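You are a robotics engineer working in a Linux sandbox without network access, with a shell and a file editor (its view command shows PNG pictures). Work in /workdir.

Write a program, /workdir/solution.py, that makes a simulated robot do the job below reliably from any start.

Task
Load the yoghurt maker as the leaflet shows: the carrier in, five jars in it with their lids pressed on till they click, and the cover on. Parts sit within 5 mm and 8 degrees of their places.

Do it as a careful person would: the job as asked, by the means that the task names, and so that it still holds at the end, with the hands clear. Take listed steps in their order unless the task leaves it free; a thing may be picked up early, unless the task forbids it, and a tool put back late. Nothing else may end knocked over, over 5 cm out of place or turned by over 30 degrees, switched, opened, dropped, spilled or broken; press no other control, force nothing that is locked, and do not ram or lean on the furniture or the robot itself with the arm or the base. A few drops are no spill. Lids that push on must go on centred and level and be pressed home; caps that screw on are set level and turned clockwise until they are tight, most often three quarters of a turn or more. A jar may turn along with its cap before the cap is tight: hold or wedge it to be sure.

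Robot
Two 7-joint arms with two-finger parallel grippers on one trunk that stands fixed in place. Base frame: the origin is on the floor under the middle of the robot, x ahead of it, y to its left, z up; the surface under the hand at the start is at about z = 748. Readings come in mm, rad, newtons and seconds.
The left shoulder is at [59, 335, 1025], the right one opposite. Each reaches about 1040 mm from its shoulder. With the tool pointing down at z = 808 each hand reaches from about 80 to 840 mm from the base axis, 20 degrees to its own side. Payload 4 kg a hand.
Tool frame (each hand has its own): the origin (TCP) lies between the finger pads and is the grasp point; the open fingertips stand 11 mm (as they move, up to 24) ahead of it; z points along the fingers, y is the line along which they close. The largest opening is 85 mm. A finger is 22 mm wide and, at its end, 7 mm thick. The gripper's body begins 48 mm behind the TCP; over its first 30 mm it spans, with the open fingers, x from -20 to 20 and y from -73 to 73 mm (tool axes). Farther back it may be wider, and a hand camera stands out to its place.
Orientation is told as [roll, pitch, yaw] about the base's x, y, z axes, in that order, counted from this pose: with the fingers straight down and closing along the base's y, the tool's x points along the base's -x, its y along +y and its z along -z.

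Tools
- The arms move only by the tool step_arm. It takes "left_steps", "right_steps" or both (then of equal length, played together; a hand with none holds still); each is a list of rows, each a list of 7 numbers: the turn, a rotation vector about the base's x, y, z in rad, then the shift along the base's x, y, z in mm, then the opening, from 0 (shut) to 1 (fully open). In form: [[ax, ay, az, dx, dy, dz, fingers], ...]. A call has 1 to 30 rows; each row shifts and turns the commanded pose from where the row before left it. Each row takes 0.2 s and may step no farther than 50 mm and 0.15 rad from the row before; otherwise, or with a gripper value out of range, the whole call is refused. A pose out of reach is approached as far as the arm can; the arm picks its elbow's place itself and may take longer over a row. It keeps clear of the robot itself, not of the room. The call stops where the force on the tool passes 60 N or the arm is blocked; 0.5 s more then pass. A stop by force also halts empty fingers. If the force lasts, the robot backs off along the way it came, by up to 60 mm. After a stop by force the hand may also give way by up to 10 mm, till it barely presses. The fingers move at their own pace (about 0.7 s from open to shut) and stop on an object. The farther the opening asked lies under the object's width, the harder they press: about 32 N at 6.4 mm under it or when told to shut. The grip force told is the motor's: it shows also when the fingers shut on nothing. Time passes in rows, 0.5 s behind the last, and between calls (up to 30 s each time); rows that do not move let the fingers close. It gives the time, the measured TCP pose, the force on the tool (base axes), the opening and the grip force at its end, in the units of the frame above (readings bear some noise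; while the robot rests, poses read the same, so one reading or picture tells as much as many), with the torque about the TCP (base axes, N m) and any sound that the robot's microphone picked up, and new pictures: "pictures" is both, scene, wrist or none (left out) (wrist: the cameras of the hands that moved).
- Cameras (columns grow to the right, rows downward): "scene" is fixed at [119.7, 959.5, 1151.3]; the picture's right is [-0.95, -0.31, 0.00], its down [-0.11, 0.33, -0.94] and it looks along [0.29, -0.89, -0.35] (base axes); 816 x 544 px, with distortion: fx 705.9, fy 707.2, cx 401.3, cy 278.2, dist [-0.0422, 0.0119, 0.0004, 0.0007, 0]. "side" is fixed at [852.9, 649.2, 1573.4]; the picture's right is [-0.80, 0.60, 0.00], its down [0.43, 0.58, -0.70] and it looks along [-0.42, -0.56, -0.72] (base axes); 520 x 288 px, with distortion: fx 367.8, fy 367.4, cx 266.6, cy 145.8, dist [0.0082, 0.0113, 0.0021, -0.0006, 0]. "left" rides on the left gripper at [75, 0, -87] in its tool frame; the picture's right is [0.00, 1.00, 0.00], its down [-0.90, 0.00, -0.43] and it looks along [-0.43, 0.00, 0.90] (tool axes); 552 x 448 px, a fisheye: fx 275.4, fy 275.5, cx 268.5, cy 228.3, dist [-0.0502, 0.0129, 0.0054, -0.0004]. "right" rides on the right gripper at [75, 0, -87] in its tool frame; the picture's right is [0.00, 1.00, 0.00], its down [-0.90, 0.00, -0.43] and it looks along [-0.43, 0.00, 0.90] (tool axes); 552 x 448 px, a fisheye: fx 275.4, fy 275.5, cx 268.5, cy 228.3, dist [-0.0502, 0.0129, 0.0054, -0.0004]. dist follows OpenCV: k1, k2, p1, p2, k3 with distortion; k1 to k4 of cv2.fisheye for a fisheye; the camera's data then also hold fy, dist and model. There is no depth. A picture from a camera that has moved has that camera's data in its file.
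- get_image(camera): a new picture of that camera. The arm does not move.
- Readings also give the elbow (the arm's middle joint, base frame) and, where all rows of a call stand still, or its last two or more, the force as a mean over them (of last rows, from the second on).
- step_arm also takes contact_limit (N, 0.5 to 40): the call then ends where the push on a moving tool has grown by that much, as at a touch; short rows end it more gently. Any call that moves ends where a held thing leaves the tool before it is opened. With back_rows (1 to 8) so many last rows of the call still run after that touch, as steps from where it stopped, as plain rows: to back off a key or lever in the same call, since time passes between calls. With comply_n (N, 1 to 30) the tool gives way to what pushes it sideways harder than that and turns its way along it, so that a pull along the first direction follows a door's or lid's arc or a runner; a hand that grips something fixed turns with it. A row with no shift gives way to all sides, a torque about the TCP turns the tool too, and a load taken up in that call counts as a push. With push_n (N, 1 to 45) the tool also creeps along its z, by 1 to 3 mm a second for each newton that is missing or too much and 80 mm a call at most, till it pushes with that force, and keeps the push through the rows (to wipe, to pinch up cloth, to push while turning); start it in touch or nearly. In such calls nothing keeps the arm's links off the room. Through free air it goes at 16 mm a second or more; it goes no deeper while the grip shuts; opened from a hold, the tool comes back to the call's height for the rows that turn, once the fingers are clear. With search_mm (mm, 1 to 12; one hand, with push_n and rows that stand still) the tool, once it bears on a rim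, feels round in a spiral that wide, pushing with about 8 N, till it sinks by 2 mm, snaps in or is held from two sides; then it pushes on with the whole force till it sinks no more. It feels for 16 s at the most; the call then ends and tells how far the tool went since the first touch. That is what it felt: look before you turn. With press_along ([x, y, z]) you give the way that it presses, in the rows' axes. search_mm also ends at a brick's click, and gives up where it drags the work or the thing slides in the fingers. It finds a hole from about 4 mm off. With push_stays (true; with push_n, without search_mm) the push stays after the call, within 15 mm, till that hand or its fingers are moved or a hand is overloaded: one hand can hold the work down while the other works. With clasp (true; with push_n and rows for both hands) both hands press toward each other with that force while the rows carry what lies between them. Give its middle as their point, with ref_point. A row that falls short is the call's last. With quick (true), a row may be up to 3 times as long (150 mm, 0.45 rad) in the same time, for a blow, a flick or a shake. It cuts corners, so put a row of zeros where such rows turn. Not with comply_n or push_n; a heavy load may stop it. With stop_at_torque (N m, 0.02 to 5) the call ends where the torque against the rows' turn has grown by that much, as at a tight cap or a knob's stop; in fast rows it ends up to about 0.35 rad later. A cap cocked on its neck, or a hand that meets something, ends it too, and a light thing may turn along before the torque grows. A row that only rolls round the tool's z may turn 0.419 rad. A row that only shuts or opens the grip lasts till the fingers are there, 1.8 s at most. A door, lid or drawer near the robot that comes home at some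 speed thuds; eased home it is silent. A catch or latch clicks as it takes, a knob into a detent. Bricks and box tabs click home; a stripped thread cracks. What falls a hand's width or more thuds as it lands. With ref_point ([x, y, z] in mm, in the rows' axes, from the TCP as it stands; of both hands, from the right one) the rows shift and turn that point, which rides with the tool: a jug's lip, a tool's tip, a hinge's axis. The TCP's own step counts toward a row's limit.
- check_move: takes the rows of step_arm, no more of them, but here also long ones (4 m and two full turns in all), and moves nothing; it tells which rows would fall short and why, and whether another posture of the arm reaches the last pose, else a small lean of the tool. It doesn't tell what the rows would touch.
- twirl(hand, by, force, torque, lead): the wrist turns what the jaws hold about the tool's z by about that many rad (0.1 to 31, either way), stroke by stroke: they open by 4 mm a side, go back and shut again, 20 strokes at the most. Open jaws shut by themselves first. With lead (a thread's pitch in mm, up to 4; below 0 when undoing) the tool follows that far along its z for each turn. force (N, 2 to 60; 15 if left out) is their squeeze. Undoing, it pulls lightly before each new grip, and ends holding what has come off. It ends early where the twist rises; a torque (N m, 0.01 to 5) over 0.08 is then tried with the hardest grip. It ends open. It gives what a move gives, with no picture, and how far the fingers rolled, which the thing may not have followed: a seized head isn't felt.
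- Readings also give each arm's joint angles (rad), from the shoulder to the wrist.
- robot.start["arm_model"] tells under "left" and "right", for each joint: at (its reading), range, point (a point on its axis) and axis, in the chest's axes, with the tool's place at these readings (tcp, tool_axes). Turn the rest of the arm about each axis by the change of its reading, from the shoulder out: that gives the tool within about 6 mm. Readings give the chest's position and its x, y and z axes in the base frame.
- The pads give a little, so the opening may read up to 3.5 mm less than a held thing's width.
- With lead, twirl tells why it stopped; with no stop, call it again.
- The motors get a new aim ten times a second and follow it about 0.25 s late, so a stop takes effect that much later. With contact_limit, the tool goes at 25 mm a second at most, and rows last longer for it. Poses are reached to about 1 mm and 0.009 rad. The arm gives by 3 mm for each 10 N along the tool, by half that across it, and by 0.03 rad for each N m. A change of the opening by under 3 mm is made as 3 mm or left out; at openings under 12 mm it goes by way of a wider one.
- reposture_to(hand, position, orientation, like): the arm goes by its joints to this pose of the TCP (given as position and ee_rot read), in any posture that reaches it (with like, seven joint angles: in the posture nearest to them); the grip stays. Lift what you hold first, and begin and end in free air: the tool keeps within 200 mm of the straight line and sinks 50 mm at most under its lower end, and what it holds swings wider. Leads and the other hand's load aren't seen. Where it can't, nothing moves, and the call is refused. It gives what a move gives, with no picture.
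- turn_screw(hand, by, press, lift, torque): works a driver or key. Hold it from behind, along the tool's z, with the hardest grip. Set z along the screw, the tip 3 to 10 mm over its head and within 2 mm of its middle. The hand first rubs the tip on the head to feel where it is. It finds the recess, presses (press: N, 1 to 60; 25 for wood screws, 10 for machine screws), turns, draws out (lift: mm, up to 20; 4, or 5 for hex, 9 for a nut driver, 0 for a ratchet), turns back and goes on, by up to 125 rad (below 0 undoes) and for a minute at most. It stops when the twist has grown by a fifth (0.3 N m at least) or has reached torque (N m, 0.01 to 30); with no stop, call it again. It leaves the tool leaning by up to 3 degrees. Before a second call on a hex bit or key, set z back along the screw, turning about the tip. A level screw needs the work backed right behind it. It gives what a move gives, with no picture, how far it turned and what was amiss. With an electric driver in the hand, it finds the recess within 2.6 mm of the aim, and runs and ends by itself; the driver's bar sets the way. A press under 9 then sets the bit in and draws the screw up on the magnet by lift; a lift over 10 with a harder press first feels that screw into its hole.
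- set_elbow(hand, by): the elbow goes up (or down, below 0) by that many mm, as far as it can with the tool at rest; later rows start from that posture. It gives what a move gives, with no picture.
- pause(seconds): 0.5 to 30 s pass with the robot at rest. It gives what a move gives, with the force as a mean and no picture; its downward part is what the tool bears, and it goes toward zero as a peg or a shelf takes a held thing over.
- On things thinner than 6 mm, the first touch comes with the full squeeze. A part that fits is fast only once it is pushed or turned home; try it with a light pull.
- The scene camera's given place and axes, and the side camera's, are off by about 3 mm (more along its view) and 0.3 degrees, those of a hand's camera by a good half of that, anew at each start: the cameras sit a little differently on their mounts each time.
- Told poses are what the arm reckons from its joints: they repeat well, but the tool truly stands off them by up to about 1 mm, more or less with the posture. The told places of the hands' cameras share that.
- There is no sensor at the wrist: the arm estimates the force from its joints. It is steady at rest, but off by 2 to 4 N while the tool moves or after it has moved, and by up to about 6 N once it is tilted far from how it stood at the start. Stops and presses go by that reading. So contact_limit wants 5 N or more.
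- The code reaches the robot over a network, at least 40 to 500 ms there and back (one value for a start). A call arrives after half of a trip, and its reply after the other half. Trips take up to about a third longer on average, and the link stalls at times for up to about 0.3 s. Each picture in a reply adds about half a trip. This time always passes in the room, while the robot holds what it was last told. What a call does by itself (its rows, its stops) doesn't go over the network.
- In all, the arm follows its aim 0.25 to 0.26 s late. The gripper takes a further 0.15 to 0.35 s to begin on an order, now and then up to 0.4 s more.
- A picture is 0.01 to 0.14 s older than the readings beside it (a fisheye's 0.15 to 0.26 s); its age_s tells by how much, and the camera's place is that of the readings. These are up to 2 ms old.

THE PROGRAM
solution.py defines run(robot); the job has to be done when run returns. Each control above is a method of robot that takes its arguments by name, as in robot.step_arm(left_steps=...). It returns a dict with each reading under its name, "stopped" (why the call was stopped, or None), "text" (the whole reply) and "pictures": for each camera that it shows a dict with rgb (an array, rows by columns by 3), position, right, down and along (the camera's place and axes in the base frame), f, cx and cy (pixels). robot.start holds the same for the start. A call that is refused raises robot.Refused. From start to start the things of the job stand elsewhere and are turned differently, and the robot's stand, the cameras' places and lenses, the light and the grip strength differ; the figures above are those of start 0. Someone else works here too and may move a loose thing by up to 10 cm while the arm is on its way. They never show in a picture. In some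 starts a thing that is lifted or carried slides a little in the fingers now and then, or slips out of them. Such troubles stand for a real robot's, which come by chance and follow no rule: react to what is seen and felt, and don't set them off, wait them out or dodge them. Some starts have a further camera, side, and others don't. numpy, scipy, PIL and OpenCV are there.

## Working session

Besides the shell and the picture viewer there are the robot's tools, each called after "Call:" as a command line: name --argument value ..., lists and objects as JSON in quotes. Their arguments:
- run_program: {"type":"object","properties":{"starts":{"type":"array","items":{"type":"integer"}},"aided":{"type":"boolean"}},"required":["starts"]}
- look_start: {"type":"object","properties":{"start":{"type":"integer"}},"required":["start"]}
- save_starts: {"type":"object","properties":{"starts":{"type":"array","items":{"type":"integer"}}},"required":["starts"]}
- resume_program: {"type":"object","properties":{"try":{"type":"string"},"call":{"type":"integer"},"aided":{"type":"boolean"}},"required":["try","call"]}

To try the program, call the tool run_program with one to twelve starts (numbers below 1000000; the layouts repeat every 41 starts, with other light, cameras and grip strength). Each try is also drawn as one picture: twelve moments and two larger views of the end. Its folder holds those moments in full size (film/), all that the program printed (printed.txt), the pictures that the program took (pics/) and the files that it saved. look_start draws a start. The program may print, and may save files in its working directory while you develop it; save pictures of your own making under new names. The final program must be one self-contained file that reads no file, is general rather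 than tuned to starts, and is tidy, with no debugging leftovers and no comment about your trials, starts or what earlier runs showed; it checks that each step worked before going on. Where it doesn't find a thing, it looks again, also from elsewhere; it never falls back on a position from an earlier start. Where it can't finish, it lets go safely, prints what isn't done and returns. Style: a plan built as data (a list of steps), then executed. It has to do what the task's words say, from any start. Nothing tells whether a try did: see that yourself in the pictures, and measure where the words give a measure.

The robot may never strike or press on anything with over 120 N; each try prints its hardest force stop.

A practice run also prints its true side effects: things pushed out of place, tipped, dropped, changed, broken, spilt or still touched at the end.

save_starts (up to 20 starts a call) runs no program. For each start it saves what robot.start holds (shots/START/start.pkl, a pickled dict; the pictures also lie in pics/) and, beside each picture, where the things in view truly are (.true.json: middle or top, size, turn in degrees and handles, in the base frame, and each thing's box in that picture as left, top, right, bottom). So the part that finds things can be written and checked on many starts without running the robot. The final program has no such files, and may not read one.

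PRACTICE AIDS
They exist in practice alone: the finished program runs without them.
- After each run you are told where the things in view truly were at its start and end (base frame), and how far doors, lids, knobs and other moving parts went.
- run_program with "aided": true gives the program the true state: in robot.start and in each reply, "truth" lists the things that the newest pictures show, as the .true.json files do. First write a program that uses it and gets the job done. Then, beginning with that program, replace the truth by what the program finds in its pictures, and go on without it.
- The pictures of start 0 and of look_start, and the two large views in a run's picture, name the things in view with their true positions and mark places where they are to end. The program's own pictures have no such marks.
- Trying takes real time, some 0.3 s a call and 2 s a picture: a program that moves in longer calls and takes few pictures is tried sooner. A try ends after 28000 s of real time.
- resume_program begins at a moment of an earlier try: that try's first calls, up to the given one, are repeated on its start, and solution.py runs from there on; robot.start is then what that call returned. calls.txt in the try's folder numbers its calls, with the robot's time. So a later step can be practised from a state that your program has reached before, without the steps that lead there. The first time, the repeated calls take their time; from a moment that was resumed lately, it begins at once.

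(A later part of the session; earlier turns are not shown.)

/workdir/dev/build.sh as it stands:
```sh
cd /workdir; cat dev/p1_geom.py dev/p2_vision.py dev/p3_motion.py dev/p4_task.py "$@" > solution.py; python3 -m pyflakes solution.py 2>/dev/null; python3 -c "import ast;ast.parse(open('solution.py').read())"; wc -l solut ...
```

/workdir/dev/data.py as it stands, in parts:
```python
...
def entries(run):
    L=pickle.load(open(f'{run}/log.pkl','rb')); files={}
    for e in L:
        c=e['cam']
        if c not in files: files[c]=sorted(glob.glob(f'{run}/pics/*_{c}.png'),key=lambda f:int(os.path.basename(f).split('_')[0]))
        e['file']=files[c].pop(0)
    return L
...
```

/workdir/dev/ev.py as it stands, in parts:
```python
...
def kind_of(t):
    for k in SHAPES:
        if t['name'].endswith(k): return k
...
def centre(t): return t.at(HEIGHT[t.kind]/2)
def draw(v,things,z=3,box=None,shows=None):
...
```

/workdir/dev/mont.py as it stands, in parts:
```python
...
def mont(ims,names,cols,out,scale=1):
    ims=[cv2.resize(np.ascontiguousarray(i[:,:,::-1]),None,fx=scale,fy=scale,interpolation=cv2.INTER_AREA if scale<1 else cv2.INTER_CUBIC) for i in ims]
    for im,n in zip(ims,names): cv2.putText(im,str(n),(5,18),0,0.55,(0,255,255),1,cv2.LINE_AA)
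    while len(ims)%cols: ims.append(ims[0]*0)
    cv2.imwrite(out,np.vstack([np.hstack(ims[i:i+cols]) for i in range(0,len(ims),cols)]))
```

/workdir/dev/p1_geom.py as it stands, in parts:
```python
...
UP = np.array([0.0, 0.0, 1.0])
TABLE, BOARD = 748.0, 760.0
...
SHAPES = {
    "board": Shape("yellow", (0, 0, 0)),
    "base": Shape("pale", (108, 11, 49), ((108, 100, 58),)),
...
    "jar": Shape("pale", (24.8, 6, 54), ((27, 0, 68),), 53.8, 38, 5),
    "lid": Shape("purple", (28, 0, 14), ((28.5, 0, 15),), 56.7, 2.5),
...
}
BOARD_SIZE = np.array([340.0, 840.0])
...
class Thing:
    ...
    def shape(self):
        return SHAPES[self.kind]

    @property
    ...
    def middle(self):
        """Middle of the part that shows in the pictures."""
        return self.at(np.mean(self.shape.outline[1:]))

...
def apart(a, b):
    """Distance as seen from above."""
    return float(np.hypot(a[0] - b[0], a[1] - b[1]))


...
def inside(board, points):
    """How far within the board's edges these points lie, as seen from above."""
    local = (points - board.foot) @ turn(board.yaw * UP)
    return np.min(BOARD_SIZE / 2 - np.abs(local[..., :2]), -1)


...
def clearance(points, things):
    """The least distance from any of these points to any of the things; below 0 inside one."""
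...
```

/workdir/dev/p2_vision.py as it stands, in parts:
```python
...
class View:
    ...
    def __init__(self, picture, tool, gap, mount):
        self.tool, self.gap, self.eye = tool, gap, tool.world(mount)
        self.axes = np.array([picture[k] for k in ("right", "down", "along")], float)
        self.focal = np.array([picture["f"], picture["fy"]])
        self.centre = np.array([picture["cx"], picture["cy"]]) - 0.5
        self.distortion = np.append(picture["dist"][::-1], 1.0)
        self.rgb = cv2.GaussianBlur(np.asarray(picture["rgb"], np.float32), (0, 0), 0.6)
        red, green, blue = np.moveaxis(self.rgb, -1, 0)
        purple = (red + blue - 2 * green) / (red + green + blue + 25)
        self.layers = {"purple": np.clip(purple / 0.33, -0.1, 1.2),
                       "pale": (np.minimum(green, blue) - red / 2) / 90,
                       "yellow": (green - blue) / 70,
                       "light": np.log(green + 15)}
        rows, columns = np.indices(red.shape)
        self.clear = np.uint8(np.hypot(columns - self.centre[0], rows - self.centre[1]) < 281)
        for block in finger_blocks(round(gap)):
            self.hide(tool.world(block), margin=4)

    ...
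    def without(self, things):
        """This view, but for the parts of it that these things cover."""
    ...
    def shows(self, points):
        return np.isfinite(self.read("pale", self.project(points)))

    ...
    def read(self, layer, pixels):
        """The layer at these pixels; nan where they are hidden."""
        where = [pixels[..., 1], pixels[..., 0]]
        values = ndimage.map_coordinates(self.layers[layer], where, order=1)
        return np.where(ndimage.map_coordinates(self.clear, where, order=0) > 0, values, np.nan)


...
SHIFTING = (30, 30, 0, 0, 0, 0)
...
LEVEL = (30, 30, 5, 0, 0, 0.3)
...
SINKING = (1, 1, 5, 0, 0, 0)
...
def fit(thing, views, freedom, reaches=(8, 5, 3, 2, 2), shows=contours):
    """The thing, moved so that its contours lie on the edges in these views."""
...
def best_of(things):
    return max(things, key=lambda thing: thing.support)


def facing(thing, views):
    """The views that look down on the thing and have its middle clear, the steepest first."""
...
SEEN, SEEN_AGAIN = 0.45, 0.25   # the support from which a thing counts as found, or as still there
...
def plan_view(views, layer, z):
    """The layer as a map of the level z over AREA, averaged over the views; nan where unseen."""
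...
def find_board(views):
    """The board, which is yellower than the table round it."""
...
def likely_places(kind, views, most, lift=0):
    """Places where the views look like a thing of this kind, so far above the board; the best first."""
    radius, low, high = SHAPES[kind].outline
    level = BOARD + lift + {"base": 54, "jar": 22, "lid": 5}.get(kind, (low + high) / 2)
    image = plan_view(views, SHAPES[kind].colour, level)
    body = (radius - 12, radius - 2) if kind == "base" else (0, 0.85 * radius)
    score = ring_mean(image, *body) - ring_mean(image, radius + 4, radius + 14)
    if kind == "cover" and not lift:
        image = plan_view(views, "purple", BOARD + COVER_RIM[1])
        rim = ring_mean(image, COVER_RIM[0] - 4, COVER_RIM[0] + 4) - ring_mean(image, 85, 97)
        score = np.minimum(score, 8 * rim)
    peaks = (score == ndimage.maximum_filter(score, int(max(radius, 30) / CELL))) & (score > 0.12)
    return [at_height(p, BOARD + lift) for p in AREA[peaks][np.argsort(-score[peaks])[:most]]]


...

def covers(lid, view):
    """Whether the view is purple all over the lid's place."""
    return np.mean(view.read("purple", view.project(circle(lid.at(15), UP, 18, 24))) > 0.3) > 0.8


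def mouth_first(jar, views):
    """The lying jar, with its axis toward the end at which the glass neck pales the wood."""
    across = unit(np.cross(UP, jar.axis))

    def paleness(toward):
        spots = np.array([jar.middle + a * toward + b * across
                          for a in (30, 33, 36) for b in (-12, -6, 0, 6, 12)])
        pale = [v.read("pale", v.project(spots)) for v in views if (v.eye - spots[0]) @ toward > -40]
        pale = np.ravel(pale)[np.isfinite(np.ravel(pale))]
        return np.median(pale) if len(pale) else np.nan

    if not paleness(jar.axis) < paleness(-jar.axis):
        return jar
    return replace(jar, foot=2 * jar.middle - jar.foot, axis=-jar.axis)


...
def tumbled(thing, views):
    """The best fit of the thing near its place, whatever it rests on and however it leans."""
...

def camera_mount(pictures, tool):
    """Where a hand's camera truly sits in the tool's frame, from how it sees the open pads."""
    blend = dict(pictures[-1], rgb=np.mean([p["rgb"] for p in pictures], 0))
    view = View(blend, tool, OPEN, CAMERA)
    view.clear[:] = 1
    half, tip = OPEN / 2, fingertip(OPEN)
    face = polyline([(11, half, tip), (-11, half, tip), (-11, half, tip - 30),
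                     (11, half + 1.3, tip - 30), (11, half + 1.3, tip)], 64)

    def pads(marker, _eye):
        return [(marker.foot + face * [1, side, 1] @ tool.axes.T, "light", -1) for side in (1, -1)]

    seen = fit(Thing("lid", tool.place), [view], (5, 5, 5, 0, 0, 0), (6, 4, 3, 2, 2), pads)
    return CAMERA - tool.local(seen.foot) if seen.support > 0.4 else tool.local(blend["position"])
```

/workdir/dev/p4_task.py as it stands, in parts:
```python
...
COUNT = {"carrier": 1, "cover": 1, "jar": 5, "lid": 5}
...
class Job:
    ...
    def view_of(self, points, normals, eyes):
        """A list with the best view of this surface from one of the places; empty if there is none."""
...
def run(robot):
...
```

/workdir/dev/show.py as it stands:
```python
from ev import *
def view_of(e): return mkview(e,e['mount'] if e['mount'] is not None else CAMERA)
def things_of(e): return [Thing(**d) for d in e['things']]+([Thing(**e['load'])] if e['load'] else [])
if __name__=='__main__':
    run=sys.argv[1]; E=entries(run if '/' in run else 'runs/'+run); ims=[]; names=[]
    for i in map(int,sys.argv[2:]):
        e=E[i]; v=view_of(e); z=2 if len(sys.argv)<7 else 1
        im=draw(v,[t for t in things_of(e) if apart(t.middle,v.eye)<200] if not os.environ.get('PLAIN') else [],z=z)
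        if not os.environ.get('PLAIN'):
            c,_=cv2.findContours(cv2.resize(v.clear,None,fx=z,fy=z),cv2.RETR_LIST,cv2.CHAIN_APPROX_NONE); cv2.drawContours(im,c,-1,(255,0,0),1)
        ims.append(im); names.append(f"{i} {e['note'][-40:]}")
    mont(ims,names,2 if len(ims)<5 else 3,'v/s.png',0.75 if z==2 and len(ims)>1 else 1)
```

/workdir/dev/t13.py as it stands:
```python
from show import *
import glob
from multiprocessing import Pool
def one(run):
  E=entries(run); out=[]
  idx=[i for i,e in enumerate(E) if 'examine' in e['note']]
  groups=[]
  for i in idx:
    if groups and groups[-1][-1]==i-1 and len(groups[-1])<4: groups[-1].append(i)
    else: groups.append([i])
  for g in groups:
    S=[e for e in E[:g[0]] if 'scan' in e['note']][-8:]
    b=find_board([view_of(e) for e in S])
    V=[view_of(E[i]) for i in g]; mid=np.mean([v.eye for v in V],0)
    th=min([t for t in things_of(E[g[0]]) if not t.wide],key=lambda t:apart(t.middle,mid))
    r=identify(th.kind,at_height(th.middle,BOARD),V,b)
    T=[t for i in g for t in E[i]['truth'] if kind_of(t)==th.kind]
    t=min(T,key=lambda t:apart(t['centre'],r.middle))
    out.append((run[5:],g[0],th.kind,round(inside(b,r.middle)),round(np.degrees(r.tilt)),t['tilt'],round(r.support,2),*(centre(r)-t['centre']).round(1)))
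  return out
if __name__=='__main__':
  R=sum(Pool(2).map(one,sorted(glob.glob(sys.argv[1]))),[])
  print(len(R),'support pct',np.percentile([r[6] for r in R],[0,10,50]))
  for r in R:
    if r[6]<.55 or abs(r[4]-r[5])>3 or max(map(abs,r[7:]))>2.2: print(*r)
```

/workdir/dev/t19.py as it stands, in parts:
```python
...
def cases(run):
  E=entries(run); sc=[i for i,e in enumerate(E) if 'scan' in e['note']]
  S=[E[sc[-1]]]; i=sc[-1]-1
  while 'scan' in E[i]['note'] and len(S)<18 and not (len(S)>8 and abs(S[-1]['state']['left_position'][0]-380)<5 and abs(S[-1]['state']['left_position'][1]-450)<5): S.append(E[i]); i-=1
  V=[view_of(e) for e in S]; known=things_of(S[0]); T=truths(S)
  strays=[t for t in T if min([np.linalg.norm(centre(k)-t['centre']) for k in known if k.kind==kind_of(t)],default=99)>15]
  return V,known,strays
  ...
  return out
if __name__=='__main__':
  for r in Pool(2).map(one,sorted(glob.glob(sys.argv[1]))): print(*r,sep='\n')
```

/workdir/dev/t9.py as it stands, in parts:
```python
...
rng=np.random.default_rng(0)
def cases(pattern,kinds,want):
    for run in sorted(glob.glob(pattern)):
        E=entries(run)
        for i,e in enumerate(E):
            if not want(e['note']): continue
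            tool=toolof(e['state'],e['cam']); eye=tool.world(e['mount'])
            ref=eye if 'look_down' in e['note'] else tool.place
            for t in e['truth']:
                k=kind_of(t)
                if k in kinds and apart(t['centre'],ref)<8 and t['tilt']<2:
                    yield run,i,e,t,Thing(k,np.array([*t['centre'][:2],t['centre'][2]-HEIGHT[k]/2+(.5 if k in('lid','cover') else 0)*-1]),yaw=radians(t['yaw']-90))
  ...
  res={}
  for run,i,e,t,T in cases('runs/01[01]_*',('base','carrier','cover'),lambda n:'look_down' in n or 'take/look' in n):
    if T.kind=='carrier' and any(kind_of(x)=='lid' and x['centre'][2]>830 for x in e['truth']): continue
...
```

```bash
cd /workdir && sed -i "s/T=truths(S)$/T=[t for t in truths(S) if kind_of(t)!='board' and t['centre'][2]>700]/" dev/t19.py && python3 dev/t19.py 'runs/013_*' 2>&1 | tail -70
```

```text
013_start22 jar [584.0, 114.0, 827.0] tilt 47 views 18
   lift 15 d 24 -> err [-1.   1.4 -2. ] tilt 45 s 0.62
   lift 45 d 16 -> err [-0.9  1.  -0.9] tilt 46 s 0.64
   lift 75 d 43 -> err [-3.1  0.3  9. ] tilt 101 s 0.39
   t 3
013_start23 lid [556.0, 58.0, 863.0] tilt 0 views 18
   lift 75 d 38 -> err [-18.4  30.8 -13. ] tilt 87 s 0.15
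   t 2
013_start24 carrier [714.0, -32.0, 816.0] tilt 20 views 18
   lift 15 d 16 -> err [-1.2 -0.7  1. ] tilt 20 s 0.81
   lift 45 d 23 -> err [-1.1 -0.7  1. ] tilt 20 s 0.81
   lift 75 d 48 -> err [-1.1 -0.7  1. ] tilt 20 s 0.81
   t 11
013_start25 jar [623.0, 195.0, 827.0] tilt 51 views 18
   lift 15 d 25 -> err [-0.7  0.4 -1.2] tilt 49 s 0.64
   lift 15 d 30 -> err [-6.2  7.   7.6] tilt 47 s 0.41
   lift 45 d 21 -> err [-0.2  1.  -0.8] tilt 49 s 0.62
   lift 45 d 19 -> err [-0.7  0.6 -0.9] tilt 49 s 0.64
   lift 75 d 43 -> err [-0.3  1.  -0.6] tilt 49 s 0.62
   lift 75 d 44 -> err [-0.4  1.6  0.5] tilt 52 s 0.62
   t 4
013_start27 carrier [589.0, -130.0, 793.0] tilt 5 views 18
   lift 15 d 8 -> err [-0.1  0.8  0.8] tilt 6 s 0.74
   lift 45 d 39 -> err [-0.   0.7  0.8] tilt 6 s 0.75
   t 8
013_start28 jar [696.0, 13.0, 833.0] tilt 92 views 18
   lift 15 d 37 -> err [ 4.1  9.3 -6.8] tilt 37 s 0.31
   lift 45 d 18 -> err [-0.  -2.1  1. ] tilt 100 s 0.49
   lift 75 d 37 -> err [-0.  -2.1  1. ] tilt 100 s 0.50
   t 3
013_start29 cover [747.0, 153.0, 847.0] tilt 29 views 18
   lift 15 d 34 -> err [-0.4 -0.1 -0.4] tilt 29 s 0.74
   lift 45 d 15 -> err [-0.6 -0.4 -0.9] tilt 29 s 0.70
   lift 75 d 33 -> err [-0.3 -0.2 -2.1] tilt 28 s 0.67
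   lift 75 d 44 -> err [-0.7 -0.5 -0.7] tilt 29 s 0.68
   t 5
```

```bash
cd /workdir && cat > dev/t20.py <<'E'
from t19 import *
def one(run):
  V,known,strays=cases(run); out=[]
  if not any(k.foot[2]>775 and k.kind=='carrier' for k in known): return []
  b=find_board(V); k='jar'; t0=time.time()
  W=[v.without([x for x in known if not x.wide]) for v in V]; R=[]
  for lift in (15,50,90):
      for n,p in enumerate(likely_places(k,W,8,lift)):
        if inside(b,p)<-30: continue
        f=tumbled(Thing(k,p),W); d=min([np.linalg.norm(centre(f)-t['centre']) for t in strays if kind_of(t)==k],default=999)
        R.append((d<12,round(f.support,2),lift,n,centre(f).round().tolist(),round(np.degrees(f.tilt)),round(f.bottom)))
  R.sort(reverse=True)
  return [f"{run[5:]} n{len(R)} t{time.time()-t0:.0f} true {[r[1:4] for r in R if r[0]][:3]} false {[(r[1],*r[4:]) for r in R if not r[0]][:2]}".replace('np.float64','')]
if __name__=='__main__':
  for r in Pool(2).map(one,sorted(glob.glob('runs/013_*'))+['runs/012_start14','runs/012_start16','runs/012_start18','runs/011_start6','runs/011_start10']): print(*r,sep='\n',end='\n' if r else '')
E
python3 dev/t20.py 2>&1 | tail -30; python3 - <<'E'
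import sys; sys.path.insert(0,'/workdir/dev')
from t19 import *
V,known,strays=cases('runs/013_start23'); c=np.array(strays[0]['centre']); g=Thing('lid',c-7.5*UP)
ims=[draw(v,[],z=4,box=(c,70)) for v in facing(g,V)[:3]]; mont(ims,['']*3,3,'v/s.png',0.8)
E
```

```text
013_start22 n9 t4 true [((0.64), 50, 0), ((0.62), 15, 0)] false [((0.67), [587.0, 98.0, 846.0], 42, 803), ((0.55), [695.0, 54.0, 802.0], 84, 771)]
013_start23 n3 t2 true [] false [((0.52), [615.0, 135.0, 790.0], 86, 761), ((0.35), [534.0, 178.0, 786.0], 89, 759)]
013_start25 n5 t3 true [((0.64), 15, 0), ((0.62), 50, 0)] false [((0.55), [692.0, 100.0, 823.0], 23, 781), ((0.47), [741.0, 117.0, 795.0], 22, 753)]
013_start28 n7 t4 true [((0.49), 90, 0), ((0.49), 50, 0)] false [((0.61), [806.0, -77.0, 831.0], 5, 795), ((0.47), [749.0, -109.0, 813.0], 25, 771)]
013_start29 n7 t2 true [] false [((0.57), [804.0, -40.0, 816.0], 91, 789), ((0.56), [745.0, -76.0, 816.0], 107, 780)]
013_start30 n6 t3 true [] false [((0.55), [523.0, 83.0, 818.0], 65, 780), ((0.51), [546.0, 80.0, 810.0], 63, 770)]
012_start14 n6 t2 true [((0.81), 50, 0), ((0.81), 15, 0), ((0.45), 90, 0)] false [((0.47), [631.0, 21.0, 786.0], 89, 759), ((0.41), [527.0, 84.0, 824.0], 21, 782)]
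012_start16 n13 t4 true [((0.74), 15, 0), ((0.49), 90, 5)] false [((0.53), [674.0, 125.0, 828.0], 4, 792), ((0.44), [700.0, 60.0, 827.0], 20, 786)]
012_start18 n3 t1 true [] false [((0.49), [767.0, 201.0, 808.0], 88, 780), ((0.44), [861.0, 18.0, 808.0], 64, 769)]
011_start6 n6 t2 true [] false [((0.5), [625.0, 176.0, 822.0], 16, 782), ((0.4), [583.0, 117.0, 794.0], 23, 752)]
011_start10 n6 t3 true [((0.68), 50, 0), ((0.68), 15, 0)] false [((0.44), [476.0, 90.0, 825.0], 13, 785), ((0.41), [379.0, 209.0, 843.0], 8, 805)]
```

View /workdir/v/s.png

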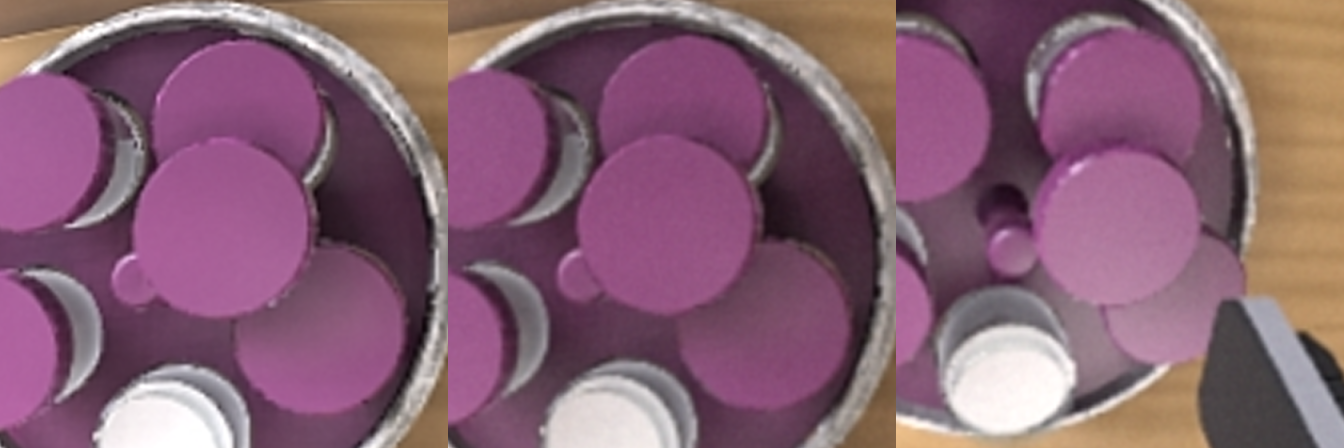

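```bash
cd /workdir && python3 - <<'E'
def sub(f,a,b):
    s=open(f).read(); assert s.count(a)==1,(f,a,s.count(a)); open(f,'w').write(s.replace(a,b))
g='dev/p1_geom.py'; v='dev/p2_vision.py'
sub(g,'''        return SHAPES[self.kind]
''','''        return RAISED_LID if self.kind == "lid" and self.foot[2] > BOARD + 30 else SHAPES[self.kind]
''')
sub(g,'''BOARD_SIZE =''','''RAISED_LID = replace(SHAPES["lid"], colour="vivid", outline=(28, 13, 15))   # as seen against the carrier
BOARD_SIZE =''')
sub(g,'((108, 100, 58),))','((108, 0, 22), (108, 100, 58)))')
sub(v,'''        purple = (red + blue - 2 * green) / (red + green + blue + 25)
        self.layers = {"purple": np.clip(purple / 0.33, -0.1, 1.2),
''','''        purple = red + blue - 2 * green
        self.layers = {"purple": np.clip(3 * purple / (red + green + blue + 25), -0.1, 1.2),
                       "vivid": np.clip(purple / 100, 0, None),
''')
sub(v,'''    radius, low, high = SHAPES[kind].outline
    level = BOARD + lift + {"base": 54, "jar": 22, "lid": 5}.get(kind, (low + high) / 2)
    image = plan_view(views, SHAPES[kind].colour, level)
''','''    shape = Thing(kind, (BOARD + lift) * UP).shape
    radius, low, high = shape.outline
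    level = BOARD + lift + {"base": 54, "jar": 22}.get(kind, (low + high) / 2)
    image = plan_view(views, shape.colour, level)
''')
E
cat > dev/t21.py <<'E'
from t9 import *
import t19
C=[(run,i,view_of(e),T) for run,i,e,t,T in cases('runs/01[12]_*',('lid',),lambda n:'look_down' in n) if T.foot[2]>830]
H=[]
for run in sorted(glob.glob('runs/01[01]_*')):
    for e in entries(run):
        if e['load'] and e['load']['kind']=='lid' and 'seat' in e['note']:
            L=Thing(**e['load']); t=min([t for t in e['truth'] if kind_of(t)=='lid'],key=lambda t:np.linalg.norm(centre(L)-t['centre'])); H.append((view_of(e),L,t['centre'][2]-centre(L)[2]))
for o in ((28,13,15),(28,14.9,15),(27.5,14.9,15),(28,7,15),(28,0,14)):
    M.RAISED_LID=replace(M.RAISED_LID,outline=o); R=[]
    for run,i,v,T in C:
        r=fit(replace(T,foot=T.foot+[*rng.normal(0,1.5,2),0]),[v],SHIFTING); z=fit(r,[v],LEVEL); R.append([r.support,apart(r.foot,T.foot),z.foot[2]-T.foot[2]])
    R=np.array(R); S=np.array([(lambda b:[b.support,b.foot[2]-L.foot[2]-dz])(best_of(fit(replace(L,foot=L.foot-d*UP),[v],SINKING,(4,3,2)) for d in (0,7,14))) for v,L,dz in H])
    print(o,len(R),'support',np.percentile(R[:,0],[0,10,50]).round(2),'xy',np.percentile(R[:,1],[50,100]).round(1),'z',np.percentile(R[:,2],[0,50,100]).round(1),'| hand',np.percentile(S[:,0],[0,50]).round(2),np.percentile(S[:,1],[0,10,50,90,100]).round(1))
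M.RAISED_LID=replace(M.RAISED_LID,outline=(28,13,15))
V,known,strays=t19.cases('runs/013_start23')
for lift in (50,90):
  for p in likely_places('lid',V,8,lift):
    f=tumbled(Thing('lid',p),V); print(lift,p.round(),centre(f).round(),round(np.degrees(f.tilt)),round(f.support,2))
E
python3 dev/t21.py
```

```text
(28, 13, 15) 110 support [0.35 0.47 0.58] xy [1.2 2.8] z [-5.4 -2.3  0.1] | hand [0.32 0.67] [-13.1  -3.   -1.1   0.5   1.6]
(28, 14.9, 15) 110 support [0.35 0.47 0.59] xy [1.2 3. ] z [-5.4 -2.3  0.1] | hand [0.3  0.67] [-15.6  -3.1  -1.1   0.7   2.1]
(27.5, 14.9, 15) 110 support [0.39 0.55 0.69] xy [1.  2.7] z [-2.9  0.2  2.7] | hand [0.31 0.66] [-1.5 -0.8  0.7  2.5  4. ]
(28, 7, 15) 110 support [0.35 0.47 0.58] xy [1.2 3. ] z [-5.4 -2.3  0.1] | hand [0.42 0.68] [-3.6 -3.  -1.1  0.6  1.9]
(28, 0, 14) 110 support [0.35 0.52 0.66] xy [1.1 2.8] z [-4.4 -1.4  0.9] | hand [0.44 0.67] [-3.4 -2.2 -0.6  0.8  1.9]
50 [552. 456. 810.] [550. 456. 812.] 38 0.24
50 [513. 159. 810.] [520. 149. 847.] 4 0.77
50 [594. 138. 810.] [588. 130. 847.] 4 0.78
50 [501.  30. 810.] [518.  31. 835.] 17 0.44
50 [603.  57. 810.] [591.  57. 846.] 3 0.54
50 [768. 111. 810.] [773. 112. 823.] 72 0.42
50 [771.  -3. 810.] [774.  -7. 825.] 40 0.22
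50 [876. 108. 810.] [879. 103. 813.] 32 0.41
90 [519. 147. 850.] [520. 149. 847.] 4 0.77
90 [588. 129. 850.] [588. 130. 847.] 4 0.78
90 [591.  57. 850.] [591.  57. 846.] 4 0.52
90 [555.  60. 850.] [556.  59. 861.] 4 0.6
90 [516.  27. 850.] [522.  31. 847.] 4 0.53
90 [552. 459. 850.] [562. 455. 850.] 43 0.24
90 [855. 129. 850.] [832. 166. 904.] 48 0.55
90 [762. -15. 850.] [774.  -9. 827.] 41 0.23
```

```bash
cd /workdir && sed -i 's/^for o in .*/for o in ((27.6,8,15),(27.6,2,15),(27.7,4,14.5)):/; /^M.RAISED_LID/,$d' dev/t21.py && python3 dev/t21.py
```

```text
(27.6, 8, 15) 110 support [0.4  0.53 0.7 ] xy [1.  2.6] z [-3.2 -0.3  2.1] | hand [0.34 0.67] [-2.  -1.2  0.4  1.9  2.7]
(27.6, 2, 15) 110 support [0.4  0.53 0.7 ] xy [1.  2.6] z [-3.2 -0.3  2.1] | hand [0.43 0.67] [-2.  -1.2  0.2  1.4  2.3]
(27.7, 4, 14.5) 110 support [0.4  0.54 0.7 ] xy [1.  2.7] z [-3.3 -0.3  2.1] | hand [0.39 0.67] [-6.  -1.2  0.5  1.8  2.7]
```

```bash
cd /workdir && sed -i 's/outline=(28, 13, 15))   # as seen against the carrier/outline=(27.6, 2, 15))   # against the carrier/' dev/p1_geom.py && python3 - <<'E'
v='dev/p2_vision.py'; s=open(v).read()
a=s.index('def covers('); b=s.index('def mouth_first(')
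s=s[:a]+s[b:]
s=s.replace('''def camera_mount(''','''def find_fallen(kind, views, board, others):
    """A list with a thing of this kind that rests on or against the others, where one shows."""
    _, low, high = SHAPES[kind].outline
    solid = [other for other in others if other.kind != "carrier"]

    def has_room(thing, needed):
        return (clearance(thing.middle[None], solid) > needed and thing.bottom > TABLE - 4
                and inside(board, thing.middle) > -40 and thing.middle[2] < 900)

    guesses = [Thing(kind, place) for lift in (15, 50, 90) for place in likely_places(kind, views, 12, lift)]
    fits = [tumbled(guess, views) for guess in guesses if has_room(guess, -5)]
    fits = [thing for thing in fits if thing.support > SEEN and has_room(thing, (high - low) / 2 - 5)]
    return [best_of(fits)] if fits else []


def camera_mount(''')
open(v,'w').write(s)
E
sed 's/r=identify(th.kind,at_height(th.middle,BOARD),V,b)/r=tumbled(th,V)/' dev/t13.py > dev/t22.py; python3 dev/t22.py 'runs/01[012]_*'; cat > dev/t20.py <<'E'
from t19 import *
def one(run):
  V,known,strays=cases(run); out=[]; b=find_board(V)
  for k in COUNT:
    mine=[t for t in strays if kind_of(t)==k]
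    if k in('carrier','cover') and not mine: continue
    t0=time.time(); F=find_fallen(k,V,b,known)
    d=min([np.linalg.norm(centre(F[0])-t['centre']) for t in mine],default=999) if F else None
    if F or mine: out.append(f"{run[5:]} {k} t{time.time()-t0:.0f} truth {[(t['centre'],t['tilt']) for t in mine]} "+(f"d {d:.1f} s {F[0].support:.2f} {centre(F[0]).round()} tilt {np.degrees(F[0].tilt):.0f}" if F else 'NONE'))
  return out
if __name__=='__main__':
  for r in Pool(2).map(one,sum([sorted(glob.glob(a)) for a in sys.argv[1:]],[])):
    for l in r: print(l.replace('.0,',',').replace('.0]',']'))
E
python3 dev/t20.py 'runs/013_*' 'runs/012_start1[89]' 'runs/012_start2[01]'
```

```text
66 support pct [0.54 0.64 0.72]
012_start19 39 jar -56 86 90 0.54 1.3 -1.7 2.6
012_start20 66 lid 7 4 0 0.81 -0.5 1.3 0.7
013_start22 jar t5 truth [([584, 114, 827], 47)] d 2.2 s 0.65 [583. 115. 825.] tilt 45
013_start23 lid t5 truth [([556, 58, 863], 0)] d 1.7 s 0.56 [556.  59. 862.] tilt 2
013_start24 carrier t30 truth [([714, -32, 816], 20)] d 1.7 s 0.81 [713. -33. 817.] tilt 20
013_start25 jar t3 truth [([623, 195, 827], 51)] d 0.8 s 0.65 [623. 196. 827.] tilt 50
013_start27 carrier t22 truth [([589, -130, 793], 5)] d 1.2 s 0.71 [ 589. -129.  794.] tilt 6
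013_start28 jar t7 truth [([696, 13, 833], 92)] d 292.5 s 0.62 [884. 228. 897.] tilt 89
013_start29 cover t12 truth [([747, 153, 847], 29)] d 0.7 s 0.70 [746. 153. 847.] tilt 29
013_start29 jar t3 truth [] d 999.0 s 0.47 [877. -54. 887.] tilt 112
012_start18 jar t2 truth [] d 999.0 s 0.48 [840. -43. 875.] tilt 27
012_start18 lid t5 truth [([538, -171, 767], 0)] d 2.6 s 0.86 [ 537. -169.  766.] tilt 0
012_start19 jar t2 truth [] d 999.0 s 0.55 [900. 160. 813.] tilt 82
012_start20 cover t8 truth [([632, 272, 801], 0)] d 1.7 s 0.81 [632. 272. 799.] tilt 0
012_start21 lid t5 truth [([459, -36, 767], 0)] d 1.6 s 0.87 [458. -36. 768.] tilt 1
```

```bash
cd /workdir && wc -l dev/p*.py && cat dev/build.sh dev/inj.sh && cat dev/p1_geom.py
```

```text
  247 dev/p1_geom.py
  423 dev/p2_vision.py
  168 dev/p3_motion.py
  433 dev/p4_task.py
   18 dev/prof.py
 1289 total
cd /workdir; cat dev/p1_geom.py dev/p2_vision.py dev/p3_motion.py dev/p4_task.py "$@" > solution.py; python3 -m pyflakes solution.py 2>/dev/null; python3 -c "import ast;ast.parse(open('solution.py').read())"; wc -l solution.py
# usage: inj.sh "('jar','lid')" p "(0,1)"
cd /workdir; sed "s/KINDS_/$1/; s/P_)/$2)/; s/SHARE_/$3/" dev/inject.py > /tmp/inject.py; sh dev/build.sh dev/dbg.py /tmp/inject.py
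"""Loads the yoghurt maker: the carrier, five jars, their lids and the cover.

Lengths are in mm and angles in rad, in the robot's base frame. The hand cameras find the
things; every step is checked by sight and touch, and tried again where it did not work.
"""
from contextlib import suppress
from copy import copy
from dataclasses import dataclass, field, replace
from functools import lru_cache
from itertools import product
from math import radians

import cv2
import numpy as np
from scipy import ndimage
from scipy.spatial.transform import Rotation

UP = np.array([0.0, 0.0, 1.0])
TABLE, BOARD = 748.0, 760.0
HANDS = ("left", "right")
OPEN = 85


# ---------------------------------------------------------------- the things

@dataclass(frozen=True)
class Shape:
    colour: str         # the layer of a picture in which the thing shows
    outline: tuple      # the cylinder that shows in it: radius, from height, to height
    solid: tuple = ()   # the tubes that a hand keeps clear of: outer and inner radius, height
    width: float = 0    # between the pads when it is held
    tips: float = 0     # height of the fingertips' lowest corner when it is held
    bite: float = 0     # how far the fingertips then reach past its axis


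SHAPES = {
    "board": Shape("yellow", (0, 0, 0)),
    "base": Shape("pale", (108, 11, 49), ((108, 0, 22), (108, 100, 58))),
    "carrier": Shape("purple", (97.6, 0, 4), ((97, 0, 3), (10, 0, 50)), 19.6, 23, 5),
    "jar": Shape("pale", (24.8, 6, 54), ((27, 0, 68),), 53.8, 38, 5),
    "lid": Shape("purple", (28, 0, 14), ((28.5, 0, 15),), 56.7, 2.5),
    "cover": Shape("purple", (15.5, 68, 81), ((108, 0, 60), (16, 0, 81)), 31.6, 63),
}
RAISED_LID = replace(SHAPES["lid"], colour="vivid", outline=(27.6, 2, 15))   # against the carrier
BOARD_SIZE = np.array([340.0, 840.0])
HOLE_RADIUS, HOLE_RING, HOLE_PITCH = 28.2, 62.0, radians(72)
COVER_RIM = (106.5, 2.0)                 # radius and height of the cover's purple ring
LABEL_HALF = 22                          # degrees from the middle of the base's label to its ends
SEAT = {"carrier": 42, "jar": 22, "lid": 81, "cover": 50}   # heights above the base's foot
RIM = {"carrier": 16, "jar": 23, "lid": 9, "cover": 8}      # how much higher a thing sits that misses


@dataclass(eq=False)
class Thing:
    kind: str
    foot: np.ndarray                     # middle of its bottom
    axis: np.ndarray = field(default_factory=UP.copy)
    yaw: float = 0.0                     # toward a hole of the carrier, or the base's label
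    support: float = 0.0                 # share of its outline that the pictures bear out
    misses: int = 0                      # how often a picture failed to show it at its place

    @property
    def shape(self):
        return RAISED_LID if self.kind == "lid" and self.foot[2] > BOARD + 30 else SHAPES[self.kind]

    @property
    def radius(self):
        return self.shape.solid[0][0]

    @property
    def wide(self):
        return self.radius > 50

    @property
    def tilt(self):
        return float(np.arccos(np.clip(self.axis[2], -1, 1)))

    @property
    def middle(self):
        """Middle of the part that shows in the pictures."""
        return self.at(np.mean(self.shape.outline[1:]))

    @property
    def lying(self):
        return self.tilt > radians(55)

    @property
    def bottom(self):
        """Height of its lowest point."""
        top = self.at(self.shape.solid[0][2])
        return min(self.foot[2], top[2]) - self.radius * np.sin(self.tilt)

    @property
    def top(self):
        """Height of the upper end of its axis."""
        return self.at(self.shape.solid[-1][2])[2]

    def at(self, height):
        return self.foot + height * self.axis

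    def holes(self):
        return [self.foot + HOLE_RING * bearing(self.yaw + i * HOLE_PITCH) for i in range(5)]


def unit(v):
    return v / (np.linalg.norm(v, axis=-1, keepdims=True) + 1e-9)


def bearing(angle):
    """The level unit vector, or vectors, at this angle from the x axis."""
    return np.stack([np.cos(angle), np.sin(angle), np.zeros_like(angle)], -1)


def azimuth(v):
    return float(np.arctan2(v[1], v[0]))


def wrap(angle, period=2 * np.pi):
    return (angle + period / 2) % period - period / 2


def apart(a, b):
    """Distance as seen from above."""
    return float(np.hypot(a[0] - b[0], a[1] - b[1]))


def at_height(point, z):
    return np.array([point[0], point[1], z])


def turn(rotation_vector):
    return Rotation.from_rotvec(rotation_vector).as_matrix()


def upright_to(axis):
    """The shortest rotation that takes the vertical to this axis."""
    hinge = np.cross(UP, axis) + [1e-7, 0, 0]
    return turn(unit(hinge) * np.arccos(np.clip(axis[2], -1, 1)))


def inside(board, points):
    """How far within the board's edges these points lie, as seen from above."""
    local = (points - board.foot) @ turn(board.yaw * UP)
    return np.min(BOARD_SIZE / 2 - np.abs(local[..., :2]), -1)


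def on_edge(thing, board):
    """Whether the thing is so near the board's edge that this may prop it up."""
    return -thing.radius - 15 < inside(board, thing.middle) < 8


def behind(board, points):
    """How far beyond the board's far edge, where the leaflet stands, these points lie."""
    return (points - board.foot) @ bearing(board.yaw) - BOARD_SIZE[0] / 2


def clearance(points, things):
    """The least distance from any of these points to any of the things; below 0 inside one."""
    least = np.inf
    for thing in things:
        height = (points - thing.foot) @ thing.axis
        radius = np.linalg.norm(points - thing.at(height[:, None]), axis=1)
        for outer, inner, top in thing.shape.solid:
            beside = np.maximum(radius - outer, inner - radius) if inner else radius - outer
            beyond = np.maximum(height - top, -height)
            distance = np.hypot(beside.clip(0), beyond.clip(0)) + np.maximum(beside, beyond).clip(None, 0)
            least = min(least, distance.min())
    return least


# ---------------------------------------------------------------- the hand

CAMERA = np.array([75.0, 0.0, -87.0])    # in the tool's frame


@dataclass(eq=False)
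class Pose:
    place: np.ndarray
    axes: np.ndarray

    def world(self, points):
        return np.asarray(points) @ self.axes.T + self.place

    def local(self, points):
        return (np.asarray(points) - self.place) @ self.axes

    def shifted(self, by):
        return Pose(self.place + by, self.axes)


def attitude(heading, lean):
    """Tool axes with the camera on the side of the heading and the fingers leaning that way."""
    return turn([0, 0, heading]) @ turn([0, -lean, 0]) @ np.diag([1.0, -1.0, -1.0])


def heading_of(axes):
    return azimuth(np.cross(UP, axes[:, 1]))


def carried(thing, before, after):
    """The thing as it stands once the hand that holds it has gone from one pose to the other."""
    spin = after.axes @ before.axes.T
    return replace(thing, foot=after.world(before.local(thing.foot)), axis=spin @ thing.axis,
                   yaw=azimuth(spin @ bearing(thing.yaw)))


def fingertip(gap):
    """How far the fingertips stand ahead of the TCP at this opening."""
    return np.sqrt(57.15 ** 2 - (gap / 2 - 4.9) ** 2) - 32.5


@lru_cache(maxsize=None)
def finger_blocks(gap):
    """Surface points of the convex blocks that make up fingers and palm, in the tool's frame."""
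    half, tip = gap / 2, fingertip(gap)
    sections = [  # from and to: z, half width along x, least and greatest y
        ((tip, 11, half, half + 7), (tip - 36, 11, half, half + 12)),
        ((tip - 36, 13.5, half, half + 20), (tip - 57, 19.5, half, half + 32)),
        ((tip - 44, 19.5, half - 2, half + 22), (-62, 19.5, 5, 30)),
        ((tip - 57, 14, half, half + 32), (-95, 14, 30, 66)),
        ((-48, 20, 0, 22), (-80, 36, 0, 42)),
    ]
    along, across, out = np.meshgrid(np.linspace(0, 1, 6), [-1, 0, 1], [0, 0.5, 1])
    blocks = []
    for first, last in sections:
        z, wide, inner, outer = (a + (b - a) * along for a, b in zip(first, last))
        points = np.stack([across * wide, inner + out * (outer - inner), z], -1).reshape(-1, 3)
        blocks += [points, points * [1, -1, 1]]
    return blocks


@lru_cache(maxsize=None)
def hand_points(gap):
    """Surface points of fingers, palm, wrist and camera, in the tool's frame."""
    ring = bearing(np.arange(12) * np.pi / 6)
    wrist = [48 * ring + z * UP for z in range(-100, -370, -24)]
    camera = [CAMERA + 24 * ring + z * UP for z in (10, -10, -30)]
    return np.concatenate(finger_blocks(gap) + wrist + camera)


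def grip_pose(thing, heading, lean):
    """The pose in which a hand holds the thing; heading and lean count from the thing's own."""
    shape = thing.shape
    axes = upright_to(thing.axis) @ attitude(thing.yaw + heading, lean)
    pinch = [-4, 0, fingertip(shape.width) - shape.bite]
    height = shape.tips + shape.bite * np.cos(lean) + 7 * abs(np.sin(lean)) - (12 if thing.lying else 0)
    return Pose(thing.at(height) - axes @ pinch, axes)
```

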